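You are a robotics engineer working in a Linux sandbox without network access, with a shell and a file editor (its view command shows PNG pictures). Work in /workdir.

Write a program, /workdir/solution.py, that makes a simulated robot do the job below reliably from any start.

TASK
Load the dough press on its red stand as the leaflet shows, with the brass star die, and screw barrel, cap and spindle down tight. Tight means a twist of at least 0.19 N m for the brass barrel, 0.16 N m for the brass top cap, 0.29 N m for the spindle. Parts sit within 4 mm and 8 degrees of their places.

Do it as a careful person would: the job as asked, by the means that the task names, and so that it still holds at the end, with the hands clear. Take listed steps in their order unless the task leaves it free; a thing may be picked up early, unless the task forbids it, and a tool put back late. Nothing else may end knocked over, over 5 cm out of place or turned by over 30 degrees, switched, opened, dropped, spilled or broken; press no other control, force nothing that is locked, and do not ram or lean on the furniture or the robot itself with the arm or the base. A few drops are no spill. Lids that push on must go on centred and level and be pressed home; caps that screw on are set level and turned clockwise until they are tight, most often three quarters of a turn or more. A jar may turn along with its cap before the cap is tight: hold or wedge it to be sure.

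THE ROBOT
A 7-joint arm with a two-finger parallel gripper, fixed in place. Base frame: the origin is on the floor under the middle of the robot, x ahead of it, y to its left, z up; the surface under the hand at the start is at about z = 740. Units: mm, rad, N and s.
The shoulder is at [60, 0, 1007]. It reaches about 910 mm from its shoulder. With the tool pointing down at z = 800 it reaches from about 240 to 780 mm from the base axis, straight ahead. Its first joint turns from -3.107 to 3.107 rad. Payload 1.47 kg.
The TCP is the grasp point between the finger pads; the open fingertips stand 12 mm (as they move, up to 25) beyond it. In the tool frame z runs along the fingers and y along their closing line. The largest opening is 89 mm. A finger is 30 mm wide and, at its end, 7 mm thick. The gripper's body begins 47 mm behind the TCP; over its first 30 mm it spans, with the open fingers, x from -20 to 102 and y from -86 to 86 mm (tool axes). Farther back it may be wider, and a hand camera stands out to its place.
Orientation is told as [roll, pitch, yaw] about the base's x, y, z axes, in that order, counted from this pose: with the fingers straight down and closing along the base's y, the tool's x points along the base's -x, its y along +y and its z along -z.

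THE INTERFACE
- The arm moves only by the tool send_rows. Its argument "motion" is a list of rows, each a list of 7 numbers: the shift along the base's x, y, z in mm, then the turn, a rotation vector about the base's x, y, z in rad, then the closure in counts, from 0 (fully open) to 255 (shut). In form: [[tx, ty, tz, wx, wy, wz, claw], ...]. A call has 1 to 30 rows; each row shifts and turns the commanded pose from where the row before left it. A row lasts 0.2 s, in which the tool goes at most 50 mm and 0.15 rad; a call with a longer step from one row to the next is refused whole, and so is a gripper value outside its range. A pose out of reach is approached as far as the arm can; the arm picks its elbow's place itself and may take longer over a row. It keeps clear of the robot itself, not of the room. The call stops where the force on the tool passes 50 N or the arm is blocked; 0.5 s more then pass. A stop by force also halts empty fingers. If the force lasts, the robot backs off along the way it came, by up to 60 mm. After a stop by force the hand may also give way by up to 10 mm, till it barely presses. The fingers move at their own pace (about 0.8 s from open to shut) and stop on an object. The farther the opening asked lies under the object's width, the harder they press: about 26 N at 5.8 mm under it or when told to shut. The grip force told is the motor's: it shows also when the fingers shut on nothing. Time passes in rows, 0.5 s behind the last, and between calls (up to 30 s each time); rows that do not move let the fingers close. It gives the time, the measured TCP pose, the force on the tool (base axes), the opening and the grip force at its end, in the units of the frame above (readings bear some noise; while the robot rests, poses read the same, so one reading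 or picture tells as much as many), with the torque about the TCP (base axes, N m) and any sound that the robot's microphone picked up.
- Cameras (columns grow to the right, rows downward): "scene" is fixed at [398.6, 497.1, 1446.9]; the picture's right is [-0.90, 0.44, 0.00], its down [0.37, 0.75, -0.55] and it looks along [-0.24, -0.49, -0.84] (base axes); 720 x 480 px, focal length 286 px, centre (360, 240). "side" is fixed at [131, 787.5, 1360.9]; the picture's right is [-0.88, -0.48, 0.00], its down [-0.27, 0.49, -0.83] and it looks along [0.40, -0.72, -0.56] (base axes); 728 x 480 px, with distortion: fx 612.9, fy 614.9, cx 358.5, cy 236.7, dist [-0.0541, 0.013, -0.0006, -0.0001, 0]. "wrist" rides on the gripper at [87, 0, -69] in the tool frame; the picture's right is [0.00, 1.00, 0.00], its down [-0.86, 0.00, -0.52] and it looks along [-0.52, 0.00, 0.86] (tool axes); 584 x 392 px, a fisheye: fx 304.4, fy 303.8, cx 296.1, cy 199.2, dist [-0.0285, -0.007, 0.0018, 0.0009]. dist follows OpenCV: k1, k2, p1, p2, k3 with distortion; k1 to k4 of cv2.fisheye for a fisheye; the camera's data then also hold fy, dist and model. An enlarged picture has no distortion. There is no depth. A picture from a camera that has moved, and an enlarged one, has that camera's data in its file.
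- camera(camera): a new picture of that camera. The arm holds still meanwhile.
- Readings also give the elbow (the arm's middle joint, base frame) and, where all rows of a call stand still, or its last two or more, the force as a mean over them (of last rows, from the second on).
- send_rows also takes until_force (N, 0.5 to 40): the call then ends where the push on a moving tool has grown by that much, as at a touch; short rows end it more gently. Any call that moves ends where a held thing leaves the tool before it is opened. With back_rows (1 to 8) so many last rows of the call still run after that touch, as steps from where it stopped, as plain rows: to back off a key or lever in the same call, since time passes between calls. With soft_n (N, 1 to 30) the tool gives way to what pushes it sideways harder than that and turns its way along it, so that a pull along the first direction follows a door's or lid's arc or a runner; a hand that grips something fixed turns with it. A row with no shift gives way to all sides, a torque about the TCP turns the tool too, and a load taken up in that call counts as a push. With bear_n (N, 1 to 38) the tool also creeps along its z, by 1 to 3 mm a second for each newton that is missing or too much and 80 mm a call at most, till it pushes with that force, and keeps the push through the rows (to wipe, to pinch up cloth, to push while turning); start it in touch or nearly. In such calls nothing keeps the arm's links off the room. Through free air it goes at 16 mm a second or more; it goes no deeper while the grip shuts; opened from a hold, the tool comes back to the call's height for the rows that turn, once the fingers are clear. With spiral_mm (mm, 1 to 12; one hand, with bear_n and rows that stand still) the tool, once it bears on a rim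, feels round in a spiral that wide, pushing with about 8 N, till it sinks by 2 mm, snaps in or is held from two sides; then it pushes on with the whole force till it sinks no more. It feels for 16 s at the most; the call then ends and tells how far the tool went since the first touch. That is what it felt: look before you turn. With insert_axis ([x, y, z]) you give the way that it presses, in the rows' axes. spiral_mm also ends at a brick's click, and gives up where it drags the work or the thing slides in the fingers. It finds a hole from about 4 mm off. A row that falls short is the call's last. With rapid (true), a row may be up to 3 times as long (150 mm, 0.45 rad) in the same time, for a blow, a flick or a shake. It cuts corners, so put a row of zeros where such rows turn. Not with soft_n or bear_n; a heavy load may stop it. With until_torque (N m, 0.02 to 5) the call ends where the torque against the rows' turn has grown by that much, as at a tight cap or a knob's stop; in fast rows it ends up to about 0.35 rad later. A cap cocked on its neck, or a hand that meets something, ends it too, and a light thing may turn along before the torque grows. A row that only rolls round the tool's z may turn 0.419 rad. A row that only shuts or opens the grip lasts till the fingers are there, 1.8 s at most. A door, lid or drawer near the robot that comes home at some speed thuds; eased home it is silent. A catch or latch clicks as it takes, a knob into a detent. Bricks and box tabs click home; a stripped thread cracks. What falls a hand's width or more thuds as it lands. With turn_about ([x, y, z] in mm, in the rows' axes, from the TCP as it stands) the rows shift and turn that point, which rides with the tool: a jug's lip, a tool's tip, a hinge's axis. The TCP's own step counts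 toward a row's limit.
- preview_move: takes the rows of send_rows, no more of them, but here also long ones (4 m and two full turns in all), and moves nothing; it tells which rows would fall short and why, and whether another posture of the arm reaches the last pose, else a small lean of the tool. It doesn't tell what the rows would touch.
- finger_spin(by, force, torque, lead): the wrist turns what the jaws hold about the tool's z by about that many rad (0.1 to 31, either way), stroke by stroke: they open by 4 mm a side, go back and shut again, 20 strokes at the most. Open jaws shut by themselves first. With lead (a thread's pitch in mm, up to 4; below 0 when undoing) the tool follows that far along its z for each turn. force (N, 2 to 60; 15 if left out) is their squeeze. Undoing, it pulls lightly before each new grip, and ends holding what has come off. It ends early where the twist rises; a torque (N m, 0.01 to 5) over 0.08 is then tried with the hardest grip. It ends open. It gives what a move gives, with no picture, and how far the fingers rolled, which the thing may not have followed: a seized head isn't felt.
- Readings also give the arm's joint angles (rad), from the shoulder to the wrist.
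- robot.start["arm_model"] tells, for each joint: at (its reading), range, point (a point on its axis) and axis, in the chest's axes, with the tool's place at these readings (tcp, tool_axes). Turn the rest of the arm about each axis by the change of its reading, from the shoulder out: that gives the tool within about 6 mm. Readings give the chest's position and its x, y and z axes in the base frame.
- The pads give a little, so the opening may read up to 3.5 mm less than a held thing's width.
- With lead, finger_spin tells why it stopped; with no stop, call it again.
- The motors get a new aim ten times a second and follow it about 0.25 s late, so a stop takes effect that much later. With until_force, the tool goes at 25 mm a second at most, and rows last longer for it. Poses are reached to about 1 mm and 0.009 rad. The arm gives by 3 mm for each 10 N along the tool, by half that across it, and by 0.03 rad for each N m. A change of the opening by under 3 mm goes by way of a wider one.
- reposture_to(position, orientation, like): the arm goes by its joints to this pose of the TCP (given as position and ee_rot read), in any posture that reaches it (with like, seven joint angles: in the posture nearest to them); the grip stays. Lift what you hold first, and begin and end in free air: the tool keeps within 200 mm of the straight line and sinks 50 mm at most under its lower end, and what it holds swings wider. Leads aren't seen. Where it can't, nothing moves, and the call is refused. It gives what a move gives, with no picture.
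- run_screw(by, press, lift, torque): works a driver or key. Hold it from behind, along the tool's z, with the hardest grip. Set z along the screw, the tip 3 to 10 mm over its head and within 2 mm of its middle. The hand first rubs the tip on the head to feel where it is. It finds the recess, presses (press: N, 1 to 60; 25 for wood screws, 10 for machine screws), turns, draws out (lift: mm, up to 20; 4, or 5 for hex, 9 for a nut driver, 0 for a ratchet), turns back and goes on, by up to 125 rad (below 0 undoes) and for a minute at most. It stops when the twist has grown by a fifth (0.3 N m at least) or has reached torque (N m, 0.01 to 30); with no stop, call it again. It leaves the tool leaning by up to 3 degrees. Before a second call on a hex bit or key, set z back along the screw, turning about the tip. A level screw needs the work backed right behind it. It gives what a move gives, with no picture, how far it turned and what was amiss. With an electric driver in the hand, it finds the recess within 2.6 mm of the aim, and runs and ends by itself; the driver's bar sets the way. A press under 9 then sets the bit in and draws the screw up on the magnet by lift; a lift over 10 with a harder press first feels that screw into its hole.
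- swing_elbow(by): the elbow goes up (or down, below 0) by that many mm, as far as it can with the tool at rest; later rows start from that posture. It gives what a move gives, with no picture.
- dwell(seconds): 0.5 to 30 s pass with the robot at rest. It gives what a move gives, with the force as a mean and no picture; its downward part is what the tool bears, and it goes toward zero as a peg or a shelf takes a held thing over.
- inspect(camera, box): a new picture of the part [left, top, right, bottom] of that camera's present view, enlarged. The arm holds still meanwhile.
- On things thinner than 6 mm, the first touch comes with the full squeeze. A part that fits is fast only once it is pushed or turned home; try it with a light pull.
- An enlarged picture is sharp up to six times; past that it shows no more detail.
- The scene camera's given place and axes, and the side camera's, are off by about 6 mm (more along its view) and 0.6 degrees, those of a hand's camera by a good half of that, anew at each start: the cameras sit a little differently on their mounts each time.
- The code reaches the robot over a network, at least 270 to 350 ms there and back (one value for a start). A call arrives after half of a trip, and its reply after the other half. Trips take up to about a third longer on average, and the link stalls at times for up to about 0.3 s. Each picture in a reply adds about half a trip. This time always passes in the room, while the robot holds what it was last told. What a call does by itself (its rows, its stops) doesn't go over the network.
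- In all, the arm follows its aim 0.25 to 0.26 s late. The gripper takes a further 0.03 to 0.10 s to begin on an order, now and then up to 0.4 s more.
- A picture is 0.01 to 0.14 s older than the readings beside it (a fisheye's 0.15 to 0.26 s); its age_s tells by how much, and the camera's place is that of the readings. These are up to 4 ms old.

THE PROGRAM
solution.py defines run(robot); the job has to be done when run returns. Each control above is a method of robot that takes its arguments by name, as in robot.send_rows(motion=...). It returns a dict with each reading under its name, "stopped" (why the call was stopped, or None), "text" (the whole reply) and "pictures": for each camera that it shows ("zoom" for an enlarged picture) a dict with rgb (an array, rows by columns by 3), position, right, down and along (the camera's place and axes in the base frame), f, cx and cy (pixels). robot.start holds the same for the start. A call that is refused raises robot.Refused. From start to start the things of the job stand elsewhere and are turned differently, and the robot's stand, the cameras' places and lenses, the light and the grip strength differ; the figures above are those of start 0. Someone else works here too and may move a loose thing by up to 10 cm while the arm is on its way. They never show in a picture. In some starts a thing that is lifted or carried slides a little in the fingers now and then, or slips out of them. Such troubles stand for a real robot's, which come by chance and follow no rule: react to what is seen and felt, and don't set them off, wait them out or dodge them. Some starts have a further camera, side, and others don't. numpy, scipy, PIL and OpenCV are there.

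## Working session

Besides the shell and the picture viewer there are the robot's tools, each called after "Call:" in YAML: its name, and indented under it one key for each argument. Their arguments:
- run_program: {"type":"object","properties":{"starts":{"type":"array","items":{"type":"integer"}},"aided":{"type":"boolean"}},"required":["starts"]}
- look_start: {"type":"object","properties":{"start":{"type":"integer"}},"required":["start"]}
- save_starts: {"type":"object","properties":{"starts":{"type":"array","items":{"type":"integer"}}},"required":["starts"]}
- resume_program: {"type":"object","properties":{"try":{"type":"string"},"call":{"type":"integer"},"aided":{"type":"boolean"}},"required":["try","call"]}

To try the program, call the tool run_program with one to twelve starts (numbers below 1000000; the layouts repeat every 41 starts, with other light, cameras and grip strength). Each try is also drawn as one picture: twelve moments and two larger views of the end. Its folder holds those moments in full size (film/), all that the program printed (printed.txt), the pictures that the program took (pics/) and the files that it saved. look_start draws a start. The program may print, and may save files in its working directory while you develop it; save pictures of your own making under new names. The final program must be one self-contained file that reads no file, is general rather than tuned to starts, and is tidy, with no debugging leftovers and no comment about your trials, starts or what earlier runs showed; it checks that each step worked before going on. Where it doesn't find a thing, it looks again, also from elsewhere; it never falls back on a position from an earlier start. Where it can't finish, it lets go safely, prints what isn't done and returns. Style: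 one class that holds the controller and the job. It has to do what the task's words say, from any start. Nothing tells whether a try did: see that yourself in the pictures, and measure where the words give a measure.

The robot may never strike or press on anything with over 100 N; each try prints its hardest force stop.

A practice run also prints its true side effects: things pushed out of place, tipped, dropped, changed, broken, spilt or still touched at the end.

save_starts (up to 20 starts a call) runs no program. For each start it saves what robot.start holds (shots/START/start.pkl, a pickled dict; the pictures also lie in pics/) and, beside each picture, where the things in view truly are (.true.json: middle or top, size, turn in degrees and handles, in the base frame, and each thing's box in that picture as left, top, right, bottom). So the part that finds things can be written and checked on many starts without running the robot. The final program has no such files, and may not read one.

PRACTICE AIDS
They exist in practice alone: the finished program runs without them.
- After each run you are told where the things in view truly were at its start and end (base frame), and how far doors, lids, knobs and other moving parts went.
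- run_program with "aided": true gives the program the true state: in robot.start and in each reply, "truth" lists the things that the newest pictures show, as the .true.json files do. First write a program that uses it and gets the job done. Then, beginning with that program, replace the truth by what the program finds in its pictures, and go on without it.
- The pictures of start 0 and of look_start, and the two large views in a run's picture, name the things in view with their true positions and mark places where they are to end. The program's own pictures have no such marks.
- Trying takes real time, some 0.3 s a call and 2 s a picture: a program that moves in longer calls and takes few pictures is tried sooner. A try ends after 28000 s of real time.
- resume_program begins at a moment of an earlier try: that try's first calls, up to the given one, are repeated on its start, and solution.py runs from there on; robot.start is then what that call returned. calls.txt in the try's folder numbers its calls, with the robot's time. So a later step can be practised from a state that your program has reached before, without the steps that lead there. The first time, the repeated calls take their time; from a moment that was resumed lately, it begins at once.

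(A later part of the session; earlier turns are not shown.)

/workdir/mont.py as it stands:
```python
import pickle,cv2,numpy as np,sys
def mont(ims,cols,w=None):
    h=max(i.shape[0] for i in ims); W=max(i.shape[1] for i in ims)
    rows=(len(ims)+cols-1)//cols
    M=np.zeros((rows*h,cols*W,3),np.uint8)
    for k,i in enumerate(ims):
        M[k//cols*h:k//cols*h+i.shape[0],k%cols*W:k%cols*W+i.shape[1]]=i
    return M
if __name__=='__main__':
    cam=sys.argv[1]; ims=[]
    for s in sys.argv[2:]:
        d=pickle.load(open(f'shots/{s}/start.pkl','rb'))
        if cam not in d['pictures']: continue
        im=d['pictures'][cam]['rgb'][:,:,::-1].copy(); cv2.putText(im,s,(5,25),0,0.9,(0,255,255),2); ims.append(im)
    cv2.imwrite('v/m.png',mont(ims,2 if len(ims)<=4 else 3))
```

```bash
cd /workdir && sed -n 1,330p src/g_job.py
```

```text
# ---------------------------------------------------------------- the job

class Mishap(Exception):
    """Something didn't work out, and may be tried again."""


class Failure(Exception):
    """The job can't go on."""


class DoughPressJob:
    def __init__(self, robot):
        self.robot, self.state = robot, robot.start
        self.claw = 0.0
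        self.mount = np.zeros(6)
        self.stand = self.post = self.wood = self.rough = self.hold = None
        self.loose, self.loaded, self.blocked = {}, {}, []
        self.terrain = self.around = Terrain(SHOULDER)

    # ------------------------------------------------------------ moving

    @property
    def tool(self):
        axes = Rotation.from_euler("xyz", self.state["ee_rot"]).as_matrix() @ TOOL_DOWN
        return Pose(np.array(self.state["position"], float), axes)

    @property
    def roll(self):
        return self.state["joint angles"][6]

    @property
    def holding(self):
        return self.hold is not None and abs(self.state["opening"] + 1 - self.hold.width) < 4

    def send(self, rows, **options):
        """Runs the rows with the present grip, and tells why they were stopped, if they were."""
        for first in range(0, len(rows), 30):
            motion = [[*map(float, row), self.claw] for row in rows[first:first + 30]]
            self.state = self.robot.send_rows(motion=motion, **options)
            if self.state.get('sound'): log('SOUND', self.state['sound'], self.state['t'])  #DEV
            if self.state["stopped"] and not options: log('STOP', self.state['stopped'], self.state['t'], self.state['position'], self.state['wrist_force'])  #DEV
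            if self.state["stopped"]:
                return self.state["stopped"]
        return None

    def follow(self, poses, step=40.0, rest=2, **options):
        rows, last = [], self.tool
        for pose in poses:
            shift, spin = pose.p - last.p, turn_vector(pose.R @ last.R.T)
            pieces = max(1, int(np.ceil(max(norm(shift) / step, norm(spin) / 0.145))))
            rows += [np.r_[shift, spin] / pieces] * pieces
            last = pose
        return self.send(rows + [np.zeros(6)] * rest, **options)

    def shift(self, by, step=20.0, **options):
        return self.follow([self.tool.shifted(by)], step, **options)

    def settle(self, goal):
        """Makes up for what the arm is off, by less each time, as each move ends with some scatter."""
        self.follow([goal], 10)
        for share in (1 / 2, 1 / 3):
            miss = np.r_[goal.p - self.tool.p, turn_vector(goal.R @ self.tool.R.T)]
            self.send([share * miss] + [np.zeros(6)] * 2)

    def feel(self, by, step, force):
        """Shifts the tool from where it was told to be till it meets something, and tells whether it did."""
        pieces = int(np.ceil(norm(by) / step))
        return bool(self.send([np.r_[by / pieces, 0, 0, 0]] * pieces + [np.zeros(6)] * 2, until_force=force))

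    def travel(self, goal):
        """Goes to the goal by the lowest way on which the hand and its load clear everything."""
        body, load = hand_skin(round(self.state["opening"])), self.hold
        if load:
            body = np.vstack([body, load.held.at(load.shape.skin)])
        path = sweep(self.tool, goal, 30 if load else 45, self.roll)
        if norm(goal.p - self.tool.p) > 12 or len(path) > 2:
            needs = [max(10 - self.terrain.gap(points, 16), TABLE + 50 - points[:, 2].min(), 0)
                     for points in (pose.at(body) for pose in path)]
            path = [pose.shifted(UP * need) for pose, need in zip(path, ndimage.maximum_filter1d(needs, 3))]
        stop = self.follow([*path, goal], 30 if load else 48)
        if load and not self.holding:
            raise Mishap(f"the {load.shape.name} slipped out")
        if stop or norm(self.tool.p - goal.p) > 10:
            raise Mishap(f"the arm didn't get there ({stop or 'out of reach'})")

    def grip(self, opening):
        self.claw = float(np.clip(255 * (1 - opening / FULL_OPENING), 0, 255))
        self.send([np.zeros(6)])

    def raise_elbow(self):
        """Lifts the hand over everything on the table and brings the arm into its elbow-up posture."""
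        self.shift(UP * max(1110 - self.tool.p[2], 0), 45)
        place = self.tool.p
        angles = Rotation.from_matrix(rolled_axes(place, -1.57) @ TOOL_DOWN).as_euler("xyz")
        self.state = self.robot.reposture_to(position=place.tolist(), orientation=angles.tolist(),
                                             like=[azimuth(place), -0.1, 0.0, 1.8, 0.0, 1.4, -1.57])

    # ------------------------------------------------------------ seeing

    def zoom(self, point, radius, blur=1.2):
        """An enlarged picture of the hand camera round this point."""
        camera = self.tool @ CAMERA
        lens = Lens({**self.robot.start["pictures"]["wrist"], "position": camera.p,
                     **dict(zip(("right", "down", "along"), camera.R.T))}, self.mount)
        middle, half = lens.project(point), max(radius * lens.scale(point), 25)
        if not lens.shows(middle):
            raise Mishap("the camera doesn't point at the work")
        box = np.r_[np.maximum(middle - half, 0), np.minimum(middle + half, lens.size)]
        reply = self.robot.inspect(camera="wrist", box=[int(edge) for edge in box])
        self.truth = {t['name']: t for t in reply.get('truth', [])}  #DEV
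        self.pic = reply["pictures"]["zoom"]  #DEV
        return View(reply["pictures"]["zoom"], self.mount, blur)

    def views(self, point, radius, stations, floor, blur=1.2):
        """Pictures of the point from those stations (roll, distance, slant, lean) that the arm reaches."""
        views = []
        for roll, distance, slant, lean in stations:
            pose = viewing_pose(point, roll, distance, slant, floor, lean)
            if pose:
                self.travel(pose)
                views.append(self.zoom(point, radius, blur))
        return views

    def close_views(self, point, radius, slant=0.45, twist=0.0):
        """Two near pictures of the point from either side."""
        near = np.sign(self.roll) or 1
        around = ground_grid(point, 70, 5)
        floor = np.clip(self.terrain.height(around).max() + 20, TABLE + 115, TABLE + 280)
        return self.views(point, radius, [(side * 1.4 + twist, 190, slant, 0) for side in (near, -near)], floor)

    def hidden(self):
        """A test for the points that the fingers, as they stand now, or other things hide from an eye."""
        tool, fingers, terrain = self.tool, hand_boxes(self.state["opening"])[:3], self.around

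        def test(points, eye):
            covered = terrain.hides(points, eye)
            if norm(eye - tool.at(CAMERA.p)) < 15:
                sight = points[:, None] + unit(eye - points)[:, None] * np.arange(0.0, 70.0, 3.0)[:, None]
                covered |= in_boxes(fingers, tool.local(sight), 1.0).any(1)
            return covered
        return test

    def map_terrain(self, shape=None):
        """Maps what is known to stand on the table: all of it, and what there is around this part."""
        clouds = [pose.at(other.skin) for other, pose in (self.loose | self.loaded).items() if other is not shape]
        if self.post:
            clouds.append(self.post.at(POST.skin(3.0)))
        own, foot = [], 120.0
        if shape in self.loose:
            own = [self.loose[shape].at(shape.skin)]
            foot = max(foot, self.stand.local(own[0])[:, 0].max() + 10)
        self.around = Terrain(self.stand.p).adding(self.stand.at(STAND_SKIN), self.stand.at(leaflet_slope(foot)), *clouds)
        self.terrain = self.around.adding(*own)

    def find_stand(self):
        views = [View(picture, blur=0.5) for picture in self.robot.start["pictures"].values()]
        for bearing in (0.0, 0.6, -0.6, 1.2, -1.2, None):
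            if any(self.measure_stand(place) for _, place in stand_candidates(views)[:2]):
                return
            if bearing is not None:
                point = SHOULDER * [1, 1, 0] + 520 * heading(bearing) + UP * TABLE
                views = self.views(point, 300, [(roll, 480, 0.4, 0) for roll in (-1.57, 1.57)], TABLE + 300, 0.8)
        raise Failure("the red stand wasn't found")

    def measure_stand(self, place):
        """Measures the stand's neck from all round, which also shows how the hand camera sits."""
        high = self.views(place, 110, [(roll, 380, 0.4, 0) for roll in (-1.57, 1.57)], TABLE + 300)
        found = stand_candidates(high)
        if not found or found[0][0] < 0.35:
            return False
        place = found[0][1]
        stations = (2.5, 175, 0.55, 0), (1.2, 210, 0.3, 0.4), (0, 175, 0.55, 0), (-1.2, 175, 0.55, 0.4), (-2.5, 200, 0.3, 0)
        near = self.views(place + UP * NECK.height, 45, stations, TABLE + 140)
        fit = locate_neck(place, high + near, self.mount)
        log('neck', fit.pose.p, fit.support, self.mount)  #DEV
        if len(near) < 3 or fit.support < 0.6:
            self.mount[:] = 0
            return False
        yaws = azimuth(place) + np.radians(np.arange(-90, 90))
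        yaw = yaws[np.argmax(sum(plate_scores(view, fit.pose.p, yaws) for view in high))]
        self.stand = Pose(fit.pose.p, turn(UP * yaw))
        self.map_terrain()
        return True

    def search(self, shapes, tiles, twist=0.0):
        """Looks down on the tiles from both sides, notes where these parts lie, and gives the pictures."""
        views = []
        for roll, order in ((twist - 1.57, tiles), (twist + 1.57, tiles[::-1])):
            for tile in order:
                views += self.views(np.r_[tile[:2], TABLE + 12], 170, [(roll, 430, 0.37, 0)], TABLE + 290, 0.8)
        if self.wood is None:
            self.wood = wood_hue(views)
        known = [self.stand.at(NECK.skin)] + [pose.at(shape.skin) for shape, pose in self.loaded.items()]
        table = ground_grid(np.mean(tiles, axis=0), np.ptp(tiles, axis=0).max() / 2 + 260, 3)
        plate = ground_grid(self.stand.p, 60, 3)
        for shape in shapes:
            spots = [(place, TABLE) for place in colour_spots(shape, views, self.wood, table, TABLE, known)[:8]]
            spots += [(place, PLATE_TOP) for place in colour_spots(shape, views, self.wood, plate, PLATE_TOP, known)[:1]]
            self.loose.pop(shape, None)
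            if pose := best_sighting(shape, views, self.wood, spots):
                self.note(shape, pose)
                known.append(pose.at(shape.skin))
        return views

    def note(self, shape, pose):
        self.loose[shape] = pose
        if shape is SPINDLE and shape.in_post(pose):
            self.post = pose

    def survey(self, wide=False):
        """Finds all parts that are still to be loaded, and where the table is bare."""
        if wide:
            tiles = [(x, y) for k, x in enumerate((-230, 0, 230)) for y in (380, 140, -100, -340)[::(-1) ** k]]
        else:
            tiles = [(x, y) for k, x in enumerate((-130, 130)) for y in (210, -40, -290)[::(-1) ** k]]
        shapes = [shape for shape in (DOUGH, BARREL, CAP, DIE, PISTON, SPINDLE) if shape not in self.loaded]
        views = self.search(shapes, [self.stand.at([x, y, 0]) for x, y in tiles], 0.7 * wide)
        grid = ground_grid(self.stand.p, Terrain.HALF * Terrain.CELL, Terrain.CELL)
        self.rough = roughness(views, grid)

    def examine(self, shape, twist=0.0):
        """Measures the part from near, where it was last seen. Gives those pictures, or None if it isn't there."""
        self.map_terrain(shape)
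        last = self.loose[shape]
        place = last.at(shape.mark)
        views = self.close_views(last.at(shape.middle), shape.reach + 22, twist=twist)
        if len(views) < 2:
            return None
        floor = max(last.at(shape.skin)[:, 2].min() - 9, TABLE)
        fit = identify(shape, place, views, floor, self.hidden())
        if fit.pose.tilt < SLIGHT_TILT:
            level = fit.pose.turned(swing(fit.pose.axis, UP), fit.pose.at(shape.middle))
            fit = fit_outline(shape, level, views, (1.2, 0.8, 0.5), level=True, hidden=self.hidden())
        share = colour_share(shape, fit.pose, views, self.wood, self.hidden())
        log('examine', shape.name, self.err(shape, last), self.err(shape, fit.pose), f'sup {fit.support:.2f} col {share:.2f}')  #DEV
        if fit.support < 0.5 or share < 0.5:
            return None
        self.note(shape, fit.pose)
        self.map_terrain(shape)
        return views

    def locate(self, shape):
        """Measures the part, looking farther and farther afield if it isn't where it was."""
        for effort in range(4):
            if effort == 1 and shape in self.loose:
                self.search([shape], [self.loose[shape].p])
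            elif effort > 1:
                self.survey(wide=effort > 2)
            if shape in self.loose and (views := self.examine(shape, 0.5 * (effort - 2) * (effort > 0))):
                return views
        raise Failure(f"the {shape.name} wasn't found")

    # ------------------------------------------------------------ picking and placing

    def seat_for(self, step, hold):
        """A tool pose that sets the part on the press. The spindle must then be turned far before it is let go."""
        places = []
        for yaw in np.radians(np.arange(0, 360, 15)):
            place = Pose(self.stand.along(step.seat), turn(UP * yaw))
            room = free_turn(place @ hold.held.inverse(), place.p, 4.5) if step.shape is SPINDLE else 4.5
            if room > 1.7:
                places.append((-room, place))
        return plan_release(hold, places, self.around, step.fall, self.roll if self.holding else 0.0)

    def bare_spot(self, shape):
        """A patch of bare table within easy reach, for setting a part down."""
        grid = ground_grid(self.stand.p, Terrain.HALF * Terrain.CELL, Terrain.CELL)
        taken = (cv2.blur(self.rough, (5, 5)) > 0.5) | (self.around.height(grid) > TABLE + 2)
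        room = ndimage.distance_transform_edt(~taken) * Terrain.CELL
        easy = SHOULDER + 450 * heading(azimuth(self.stand.p))
        cost = np.linalg.norm((grid - easy)[..., :2], axis=2) + 8 * np.maximum(shape.reach + 45 - room, 0)
        return grid[np.unravel_index(cost.argmin(), cost.shape)]

    def rest_for(self, hold, spot, tilt):
        """A tool pose that sets the part down at this tilt, its top towards the robot if it may be."""
        places = []
        for yaw in np.radians(np.arange(0, 360, 15)):
            for pitch in {tilt, -tilt}:
                pose = hold.shape.resting(spot, TABLE, turn(UP * yaw) @ turn([0, pitch, 0]))
                places.append((2 * pose.axis @ heading(azimuth(spot)), pose))
        return plan_release(hold, places, self.around, 0.0, 0.0)

    def fingertip_risk(self, tool, opening):
        """How likely the fingertips are to meet a low edge, from the pictures and from earlier tries."""
        tips = tool.at(hand_skin(opening))
        tips = tips[tips[:, 2] < TABLE + 14]
        risk = 3 * self.rough[self.terrain.cells(tips)].mean() if len(tips) else 0.0
        for other in self.blocked:
            if norm(other.p - tool.p) < 15 and angle_between(other.axis, tool.axis) < 0.3:
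                risk += 3 * abs(other.R[:, 1] @ tool.R[:, 1]) ** 8
        return risk

    def choose_grasp(self, step):
        """The best grasp that lets the part go straight onto the press or, failing that, be set down better."""
        shape, pose = step.shape, self.loose[step.shape]
        around = self.around.adding(ground_under(shape, pose))
        spot = self.bare_spot(shape)
        for tilt in (None, *shape.stable):
            leads_on = cache(lambda hold: self.seat_for(step, hold) if tilt is None else self.rest_for(hold, spot, tilt))
            if grasp := plan_grasp(step, pose, around, self.fingertip_risk, leads_on):
                hold, tool, opening = grasp  #DEV
                log('grasp', f'hold {hold.cost:.2f} lean {lean_of(tool):.2f} open {opening} via {tilt} crowd {crowding(around, tool.at(hand_skin(opening)))} risk {self.fingertip_risk(tool, opening):.2f}', np.array(posture(tool)))  #DEV
                return grasp
        raise Mishap(f"the fingers can't get at the {shape.name}")

    def pick(self, step):
        shape = step.shape
        views = self.locate(shape)
        hold, tool, opening = self.choose_grasp(step)
        seen = self.loose[shape]
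        self.grip(opening)
        self.travel(tool.shifted(-tool.axis * hold.standoff))
        view, hidden = self.zoom(seen.at(shape.middle), shape.reach + 10), self.hidden()
        check = fit_outline(shape, seen, [view], (2.5, 1.5, 0.8), level=True, hidden=hidden)
        fit = fit_outline(shape, seen, views + [view], (1.5, 0.8, 0.5), level=True, hidden=hidden)
        log('pregrasp', self.err(shape, check.pose), f'{check.support:.2f}', self.err(shape, fit.pose), f'{fit.support:.2f}')  #DEV
        if check.support < 0.4 or norm((check.pose.p - seen.p)[:2]) > 3.5:
            raise Mishap(f"the {shape.name} isn't where it was")
        tool = tool.shifted(fit.pose.p - seen.p)
        self.settle(tool.shifted(-tool.axis * hold.standoff))
        if self.feel(tool.axis * hold.standoff, 4, 4) and (tool.p - self.tool.p) @ tool.axis > 1.2:
            self.blocked.append(tool)
            raise Mishap(f"the fingers met something beside the {shape.name}")
        self.grip(0)
        self.hold = replace(hold, held=hold.held.shifted(self.tool.local(tool.p) * [1, 0, 1]))
        log('gripped', self.state['opening'], self.tool.p - tool.p, self.state['wrist_force'], np.array(self.state['joint angles']))  #DEV
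        if not self.holding:
            self.blocked.append(tool)
            raise Mishap(f"the fingers didn't close on the {shape.name} as they should")
        self.terrain = self.around
```

```bash
cd /workdir && sed -n 330,600p src/g_job.py; cat dev.py zm.py
```

```text
        self.terrain = self.around
        if self.feel(seen.axis * 50 if shape is SPINDLE and shape.in_post(seen) else UP * 15, 5, 14):
            self.let_go()
            raise Mishap(f"the {shape.name} didn't come up")

    def measure_held(self):
        """Sees how the part sits in the fingers, and gives how far its foot is from where it was thought to be."""
        tool, shape = self.tool, self.hold.shape
        thought = tool @ self.hold.held
        view = self.zoom(thought.at(shape.middle), shape.reach + 18)
        fit = fit_held(shape, thought, self.hold.height, tool, view, self.hidden())
        keep('held', shape=shape.name, thought=(thought.p, thought.R), height=self.hold.height, tool=(tool.p, tool.R), pic=self.pic, mount=self.mount.copy(), opening=self.state['opening'], truth=self.truth.get(shape.name))  #DEV
        log('->', tool.inverse().R @ (fit.pose.along(self.hold.height) - thought.along(self.hold.height)), f'{np.degrees(angle_between(fit.pose.axis, thought.axis)):.1f}', self.err(shape, fit.pose))  #DEV
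        if fit.support < 0.4:
            raise Mishap(f"the {shape.name} can't be made out in the fingers")
        seen = Pose(fit.pose.p, turn(swing(thought.axis, fit.pose.axis)) @ thought.R)
        self.hold = replace(self.hold, held=tool.inverse() @ seen)
        return norm(seen.p - thought.p)

    def carry(self, plan, clearance):
        """Brings the part over the place that plan gives for the present hold, and gives the pose for letting go."""
        for _ in range(4):
            release = plan(self.hold)
            if release is None:
                return None
            place = release @ self.hold.held
            self.travel(release.shifted(UP * clearance(place)))
            moved = self.measure_held()
            if moved < 3 and plan(self.hold):
                release = place @ self.hold.held.inverse()
                self.settle(release.shifted(UP * clearance(place)))
                return release
        raise Mishap(f"the {self.hold.shape.name} keeps sliding in the fingers")

    def let_go(self):
        """Opens the fingers and draws them back till they are clear of the part."""
        hold, self.hold = self.hold, None
        self.loose[hold.shape] = self.tool @ hold.held
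        self.grip(hold.width + 8)
        self.shift(-self.tool.axis * hold.standoff)
        self.map_terrain(hold.shape)

    def set_down(self):
        """Sets the held part on a bare patch of the table, upright if it can be."""
        shape = self.hold.shape
        spot = self.bare_spot(shape)
        for tilt in shape.stable:
            if self.carry(lambda hold: self.rest_for(hold, spot, tilt), lambda place: 25):
                self.feel(-UP * 29, 2, 4)
                return self.let_go()
        raise Mishap(f"the {shape.name} can't be set down")

    def set_on(self, step):
        """Lowers the held part onto or into the press and lets it go. Tells whether that worked with this hold."""
        shape = step.shape
        hover = self.around.height(self.stand.p, 26) + 14 + 0.2 * shape.height
        for _ in range(3):
            release = self.carry(lambda hold: self.seat_for(step, hold), lambda place: hover - place.p[2])
            if release is None:
                return False
            above = self.tool
            self.feel(-UP * (above.p[2] - release.p[2] + (0 if step.fall else 4)), 2, 5)
            log('set on', f'short {self.tool.p[2] - release.p[2]:.1f}', (self.tool @ self.hold.held).p - self.stand.p, bool(self.state['stopped']), self.state['wrist_force'], self.state['opening'])  #DEV
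            if self.holding and self.tool.p[2] - release.p[2] > (5 if step.fall else 1.8):
                self.send([np.zeros(6)] * 2, bear_n=5, spiral_mm=3, insert_axis=[0, 0, -1])
                log('spiral', f'short {self.tool.p[2] - release.p[2]:.1f}', (self.tool @ self.hold.held).p - self.stand.p, self.state['stopped'])  #DEV
            if not self.holding:
                raise Mishap(f"the {shape.name} slipped out")
            if self.tool.p[2] - release.p[2] < (5 if step.fall else 3) and (shape is not SPINDLE or self.start_thread()):
                self.let_go()
                return True
            self.shift(UP * (above.p[2] - self.tool.p[2]))
        return False

    # ------------------------------------------------------------ screwing

    def twist(self, angle, sink=PITCH, rate=0.14, **options):
        """Turns the tool clockwise round the press's axis, sinking so much a turn. Tells whether it was stopped."""
        pieces = int(np.ceil(angle / rate))
        row = np.r_[-UP * sink / (2 * np.pi), -UP] * angle / pieces
        return bool(self.send([row] * pieces + [np.zeros(6)] * 3, **options))

    def steady_twist(self):
        """The twist that the resting hand bears, from several readings."""
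        readings = []
        for _ in range(5):
            self.send([np.zeros(6)])
            readings.append(self.state["wrist_torque"][2])
        log(' steady', readings, end='')  #DEV
        return float(np.mean(readings))

    def start_thread(self):
        """Turns the held spindle into the cap, and tries with a light pull whether the thread has taken it."""
        pinch = (self.tool @ self.hold.held).along(self.hold.height)
        angle = free_turn(self.tool, pinch, 4.5)
        self.twist(max(angle, 0.3), sink=0, bear_n=3, insert_axis=[0, 0, -1], turn_about=(pinch - self.tool.p).tolist())
        low = self.tool.p[2]
        self.send([np.r_[UP, 0, 0, 0]] * 4 + [np.zeros(6)] * 3)
        rise = self.tool.p[2] - low
        log('thread', angle, f'rise {rise:.1f}', self.state['mean force'], (self.tool @ self.hold.held).p - self.stand.p)  #DEV
        taken = rise < 1.8 and self.state["mean force"][2] < -2
        self.send([np.r_[-UP, 0, 0, 0]] * 3)
        return taken

    def wind(self, step):
        """Screws the spindle down by its handle, half a turn at a time. Tells whether it got tight."""
        width = step.grips[0][2]
        for _ in range(16):
            self.grip(0)
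            if abs(self.state["opening"] - width) > 4:
                break
            tight = self.twist(max(2.1 - self.roll, 0.1), rate=0.1, until_torque=0.4 * step.torque)
            while tight and self.roll < 2.4:
                self.twist(0.05)
                log(f'  {self.roll:.2f}:{self.state["wrist_torque"][2]:.2f}', self.state.get('sound', ''), end='')  #DEV
                if self.state["wrist_torque"][2] > step.torque and self.steady_twist() > step.torque - 0.01:
                    self.grip(width + 10)
                    return True
            self.grip(width + 10)
            self.send([np.r_[0, 0, 0, -self.tool.axis * np.pi / 8]] * 8 + [np.zeros(6)] * 2)
        self.grip(width + 10)
        return False

    def spin(self, step):
        """Screws the barrel or the cap down. Tells whether it got tight."""
        for _ in range(3):
            self.state = self.robot.finger_spin(by=25, force=20, torque=step.torque, lead=PITCH)
            self.claw = 255 * (1 - self.state["opening"] / FULL_OPENING)
            log('spin', self.state['fingers rolled'], self.state['stopped'], self.state.get('sound', ''))  #DEV
            if "twist" in (self.state["stopped"] or ""):
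                return True
        return False

    def tighten(self, step, pose):
        """Takes the part, which stands on the press in this pose, from above and screws it down."""
        hold = holds_of(step)[0]
        yaw = np.arctan2(pose.R[1, 0], pose.R[0, 0])
        turns = (0, np.pi) if step.shape is SPINDLE else np.arange(0, 6.2, 0.3)
        places = [(0, Pose(np.r_[self.stand.p[:2], pose.p[2]], turn(UP * (yaw + more)))) for more in turns]
        tool = plan_release(hold, places, self.around, 3.0, -1.0)
        if tool is None:
            raise Mishap(f"the hand can't get over the {step.shape.name}")
        standoff = hold.standoff
        self.grip(hold.width + 12)
        self.travel(tool.shifted(UP * standoff))
        self.settle(tool.shifted(UP * standoff))
        tight = not self.feel(-UP * standoff, 4, 4) and (self.wind if step.shape is SPINDLE else self.spin)(step)
        self.shift(UP * standoff)
        return tight

    # ------------------------------------------------------------ the steps

    def on_press(self, step):
        """The part's pose, if the pictures show it standing upright on the press's axis."""
        shape = step.shape
        self.map_terrain(shape)
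        home = upright(self.stand.along(step.home))
        guesses = [home.turned(UP * yaw, home.p) for yaw in (np.arange(0, np.pi, 0.1) if shape is SPINDLE else [0])]
        for twist in (0.0, -0.8):
            views = self.close_views(home.along(shape.height), shape.radius + 16, 0.25 if step.fall else 0.45, twist)
            if len(views) < 2:
                continue
            hidden = self.hidden()
            rises = range(-4, round(step.seat - step.home) + 6)
            fits = [fit_outline(shape, guess, views, hidden=hidden) for guess in search_outline(shape, guesses, views, 3, rises, 2, hidden)]
            fit = max(fits, key=lambda fit: fit.support)
            share = colour_share(shape, fit.pose, views, self.wood, hidden)
            off = fit.pose.at(shape.middle) - home.at(shape.middle)
            log('on press', shape.name, off, f'tilt {np.degrees(fit.pose.tilt):.1f} sup {fit.support:.2f} col {share:.2f}', self.err(shape, fit.pose))  #DEV
            if (fit.support > (0.5 if share > 0.4 else 0.75) and fit.pose.tilt < (0.2 if step.fall else 0.07)
                    and norm(off[:2]) < (4.5 if step.fall else 2.5) and -4.5 < off[2] < step.seat - step.home + 3.5):
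                self.loose[shape] = fit.pose
                return fit.pose
        return None

    def advance(self, step):
        """Does the next thing that this part needs, and tells whether it is now loaded."""
        shape = step.shape
        if self.holding:
            self.set_down()
        near = shape in self.loose and norm((self.loose[shape].at(shape.middle) - self.stand.p)[:2]) < 25
        if not (near and (pose := self.on_press(step))):
            self.pick(step)
            self.set_on(step)
            return False
        if not step.torque:
            return True
        if not self.tighten(step, pose):
            raise Mishap(f"the {shape.name} didn't get tight")
        pose = self.on_press(step)
        if pose is None or pose.p[2] > self.stand.p[2] + step.home + 3.5:
            raise Mishap(f"the {shape.name} isn't screwed home")
        return True

    def load(self, step):
        shape = step.shape
        self.blocked = []
        for _ in range(12):
            try:
                if self.advance(step):
                    log('LOADED', shape.name, self.state['t'], f'cpu {time.process_time():.0f} wall {time.time() - T0:.0f}')  #DEV
                    self.loaded[shape] = self.loose.pop(shape)
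                    return
            except (Mishap, self.robot.Refused) as mishap:
                print(f"Trying again: {mishap}.")
                log('MISHAP', mishap, self.state['t'])  #DEV
                self.recover()
        raise Failure(f"the {shape.name} couldn't be loaded")

    def recover(self):
        """Draws the hand back and, if the part has left it, notes where that part has likely come down."""
        if self.hold and not self.holding:
            shape = self.hold.shape
            place = (self.tool @ self.hold.held).at(shape.mark)
            self.loose[shape] = shape.resting(place, self.around.height(place), np.eye(3))
            self.hold = None
            self.grip(max(self.state["opening"] + 12, 40))
        self.shift(-self.tool.axis * 40)

    def stand_clear(self):
        """Puts down whatever the hand still holds, and lifts the hand off the work."""
        if self.holding:
            try:
                self.set_down()
            except Mishap:
                self.feel(UP * (TABLE - self.tool.p[2]), 4, 4)
                self.let_go()
        self.shift(UP * max(TABLE + 260 - self.tool.p[2], 0), 45)

    def run(self):
        try:
            self.raise_elbow()
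            self.find_stand()
            self.survey()
            for step in STEPS:
                self.load(step)
            print("The press is loaded and screwed tight.")
        except (Failure, Mishap, self.robot.Refused) as trouble:
            left = ", ".join(step.shape.name for step in STEPS if step.shape not in self.loaded)
            print(f"Stopped, as {trouble}. Not done: {left}.")
        self.stand_clear()

    def err(self, shape, pose):  #DEV
        t = self.truth.get(shape.name)  #DEV
        pts = pose.at(shape.skin)  #DEV
        return f"[{' '.join(f'{v:.1f}' for v in pose.at(shape.middle) - t['centre'])} t{np.degrees(pose.tilt):.0f}/{t['tilt']}]" if t else f'{pose.at(shape.middle).round()} t{np.degrees(pose.tilt):.0f}'  #DEV


import time; T0 = time.time(); LOG = open('log.txt', 'w')  #DEV
KEPT = count()  #DEV
def keep(kind, **d):  #DEV
    import pickle; pickle.dump(d, open(f'{kind}_{next(KEPT):03}.pkl', 'wb'))  #DEV
def log(*a, **k):  #DEV
    print(*a, **k, file=LOG, flush=True)  #DEV


def run(robot):
    np.set_printoptions(suppress=True, precision=2, linewidth=200)  #DEV
    DoughPressJob(robot).run()
import glob,pickle,json,time,sys,os
for f in sorted(glob.glob('/workdir/src/[a-g]_*.py')): exec(compile(open(f).read(),f,'exec'))
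from mont import mont
np.set_printoptions(suppress=True,precision=3,linewidth=170)
def lz(f): return list(pickle.load(open(f,'rb'))['pictures'].values())[0]
def draw(view,shape,pose,im=None,z=1,col=(255,0,255),hidden=None):
    if im is None: im=cv2.resize(np.clip(view.rgb,0,255).astype(np.uint8)[:,:,::-1],None,fx=z,fy=z,interpolation=cv2.INTER_CUBIC).copy()
    for u in view.outline(shape,pose,2.5,hidden)[1]:
        if np.all(np.abs(u)<5000): cv2.circle(im,tuple(np.round(((u+.5)*z-.5)*16).astype(int)),14,col,-1,cv2.LINE_AA,4)
    return im
def loadpic(path):
    d=json.load(open(path[:-4]+'.json')); d['rgb']=cv2.imread(path)[:,:,::-1].copy(); return d
def tilts(shape,xy,angles=(0,.2,.4),z=741):
    out=[]
    for t in angles:
        for a in np.arange(1 if t==0 else 8 if t<.3 else 12)*2*np.pi/(8 if t<.3 else 12):
            R=turn(heading(a)*t); c=R@shape.middle
            out.append(Pose(np.array([xy[0]-c[0],xy[1]-c[1],z-(shape.skin@R.T)[:,2].min()]),R))
    return out
def rundir(s): return glob.glob(f'/workdir/runs/01[2-5]_start{s}')[0]
def runpics(s): return [loadpic(f) for f in sorted(glob.glob(rundir(s)+'/pics/*_zoom.png'))]
def info(s): return json.load(open(rundir(s)+'/info.json'))
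def survey(s,blur=.8):
    mount,p,yaw=pickle.load(open('/workdir/v/cal.pkl','rb'))[s]
    return [View(q,mount,blur) for q in runpics(s)[7:]],Pose(p,turn(UP*yaw)),info(s)['truth']
PARTS=[DIE,BARREL,DOUGH,PISTON,CAP,SPINDLE]
def crop(view,shape,pose,size=300,mark=True,extra=1.25):
    c=pose.at(shape.middle); h=shape.reach*extra*view.scale(c); u=view.project(c); z=size/(2*h)
    M=np.array([[z,0,size/2-z*u[0]],[0,z,size/2-z*u[1]]]); im=cv2.warpAffine(np.clip(view.rgb,0,255).astype(np.uint8)[:,:,::-1],M,(size,size),flags=cv2.INTER_CUBIC)
    if mark:
        for p in view.outline(shape,pose,4)[1]: cv2.circle(im,tuple(np.round((M@np.r_[p,1])*16).astype(int)),14,(255,0,255),-1,cv2.LINE_AA,4)
    return im
import cv2,glob,sys
from mont import mont
r=sys.argv[1]; f=[x for x in sorted(glob.glob(f'runs/{r}*/pics/*.png')) if '/000_' not in x]
a=int(sys.argv[2]) if len(sys.argv)>2 else 0; b=int(sys.argv[3]) if len(sys.argv)>3 else 999
f=f[a:b]; ims=[]
for x in f:
    i=cv2.imread(x); s=400/max(i.shape[:2]); i=cv2.resize(i,None,fx=s,fy=s,interpolation=cv2.INTER_AREA); cv2.putText(i,x.split('/')[-1][:3],(3,15),0,.5,(0,255,255),1); ims.append(i)
cv2.imwrite('v/m1.png',mont(ims,min(5,len(ims)))); print(len(f))
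```

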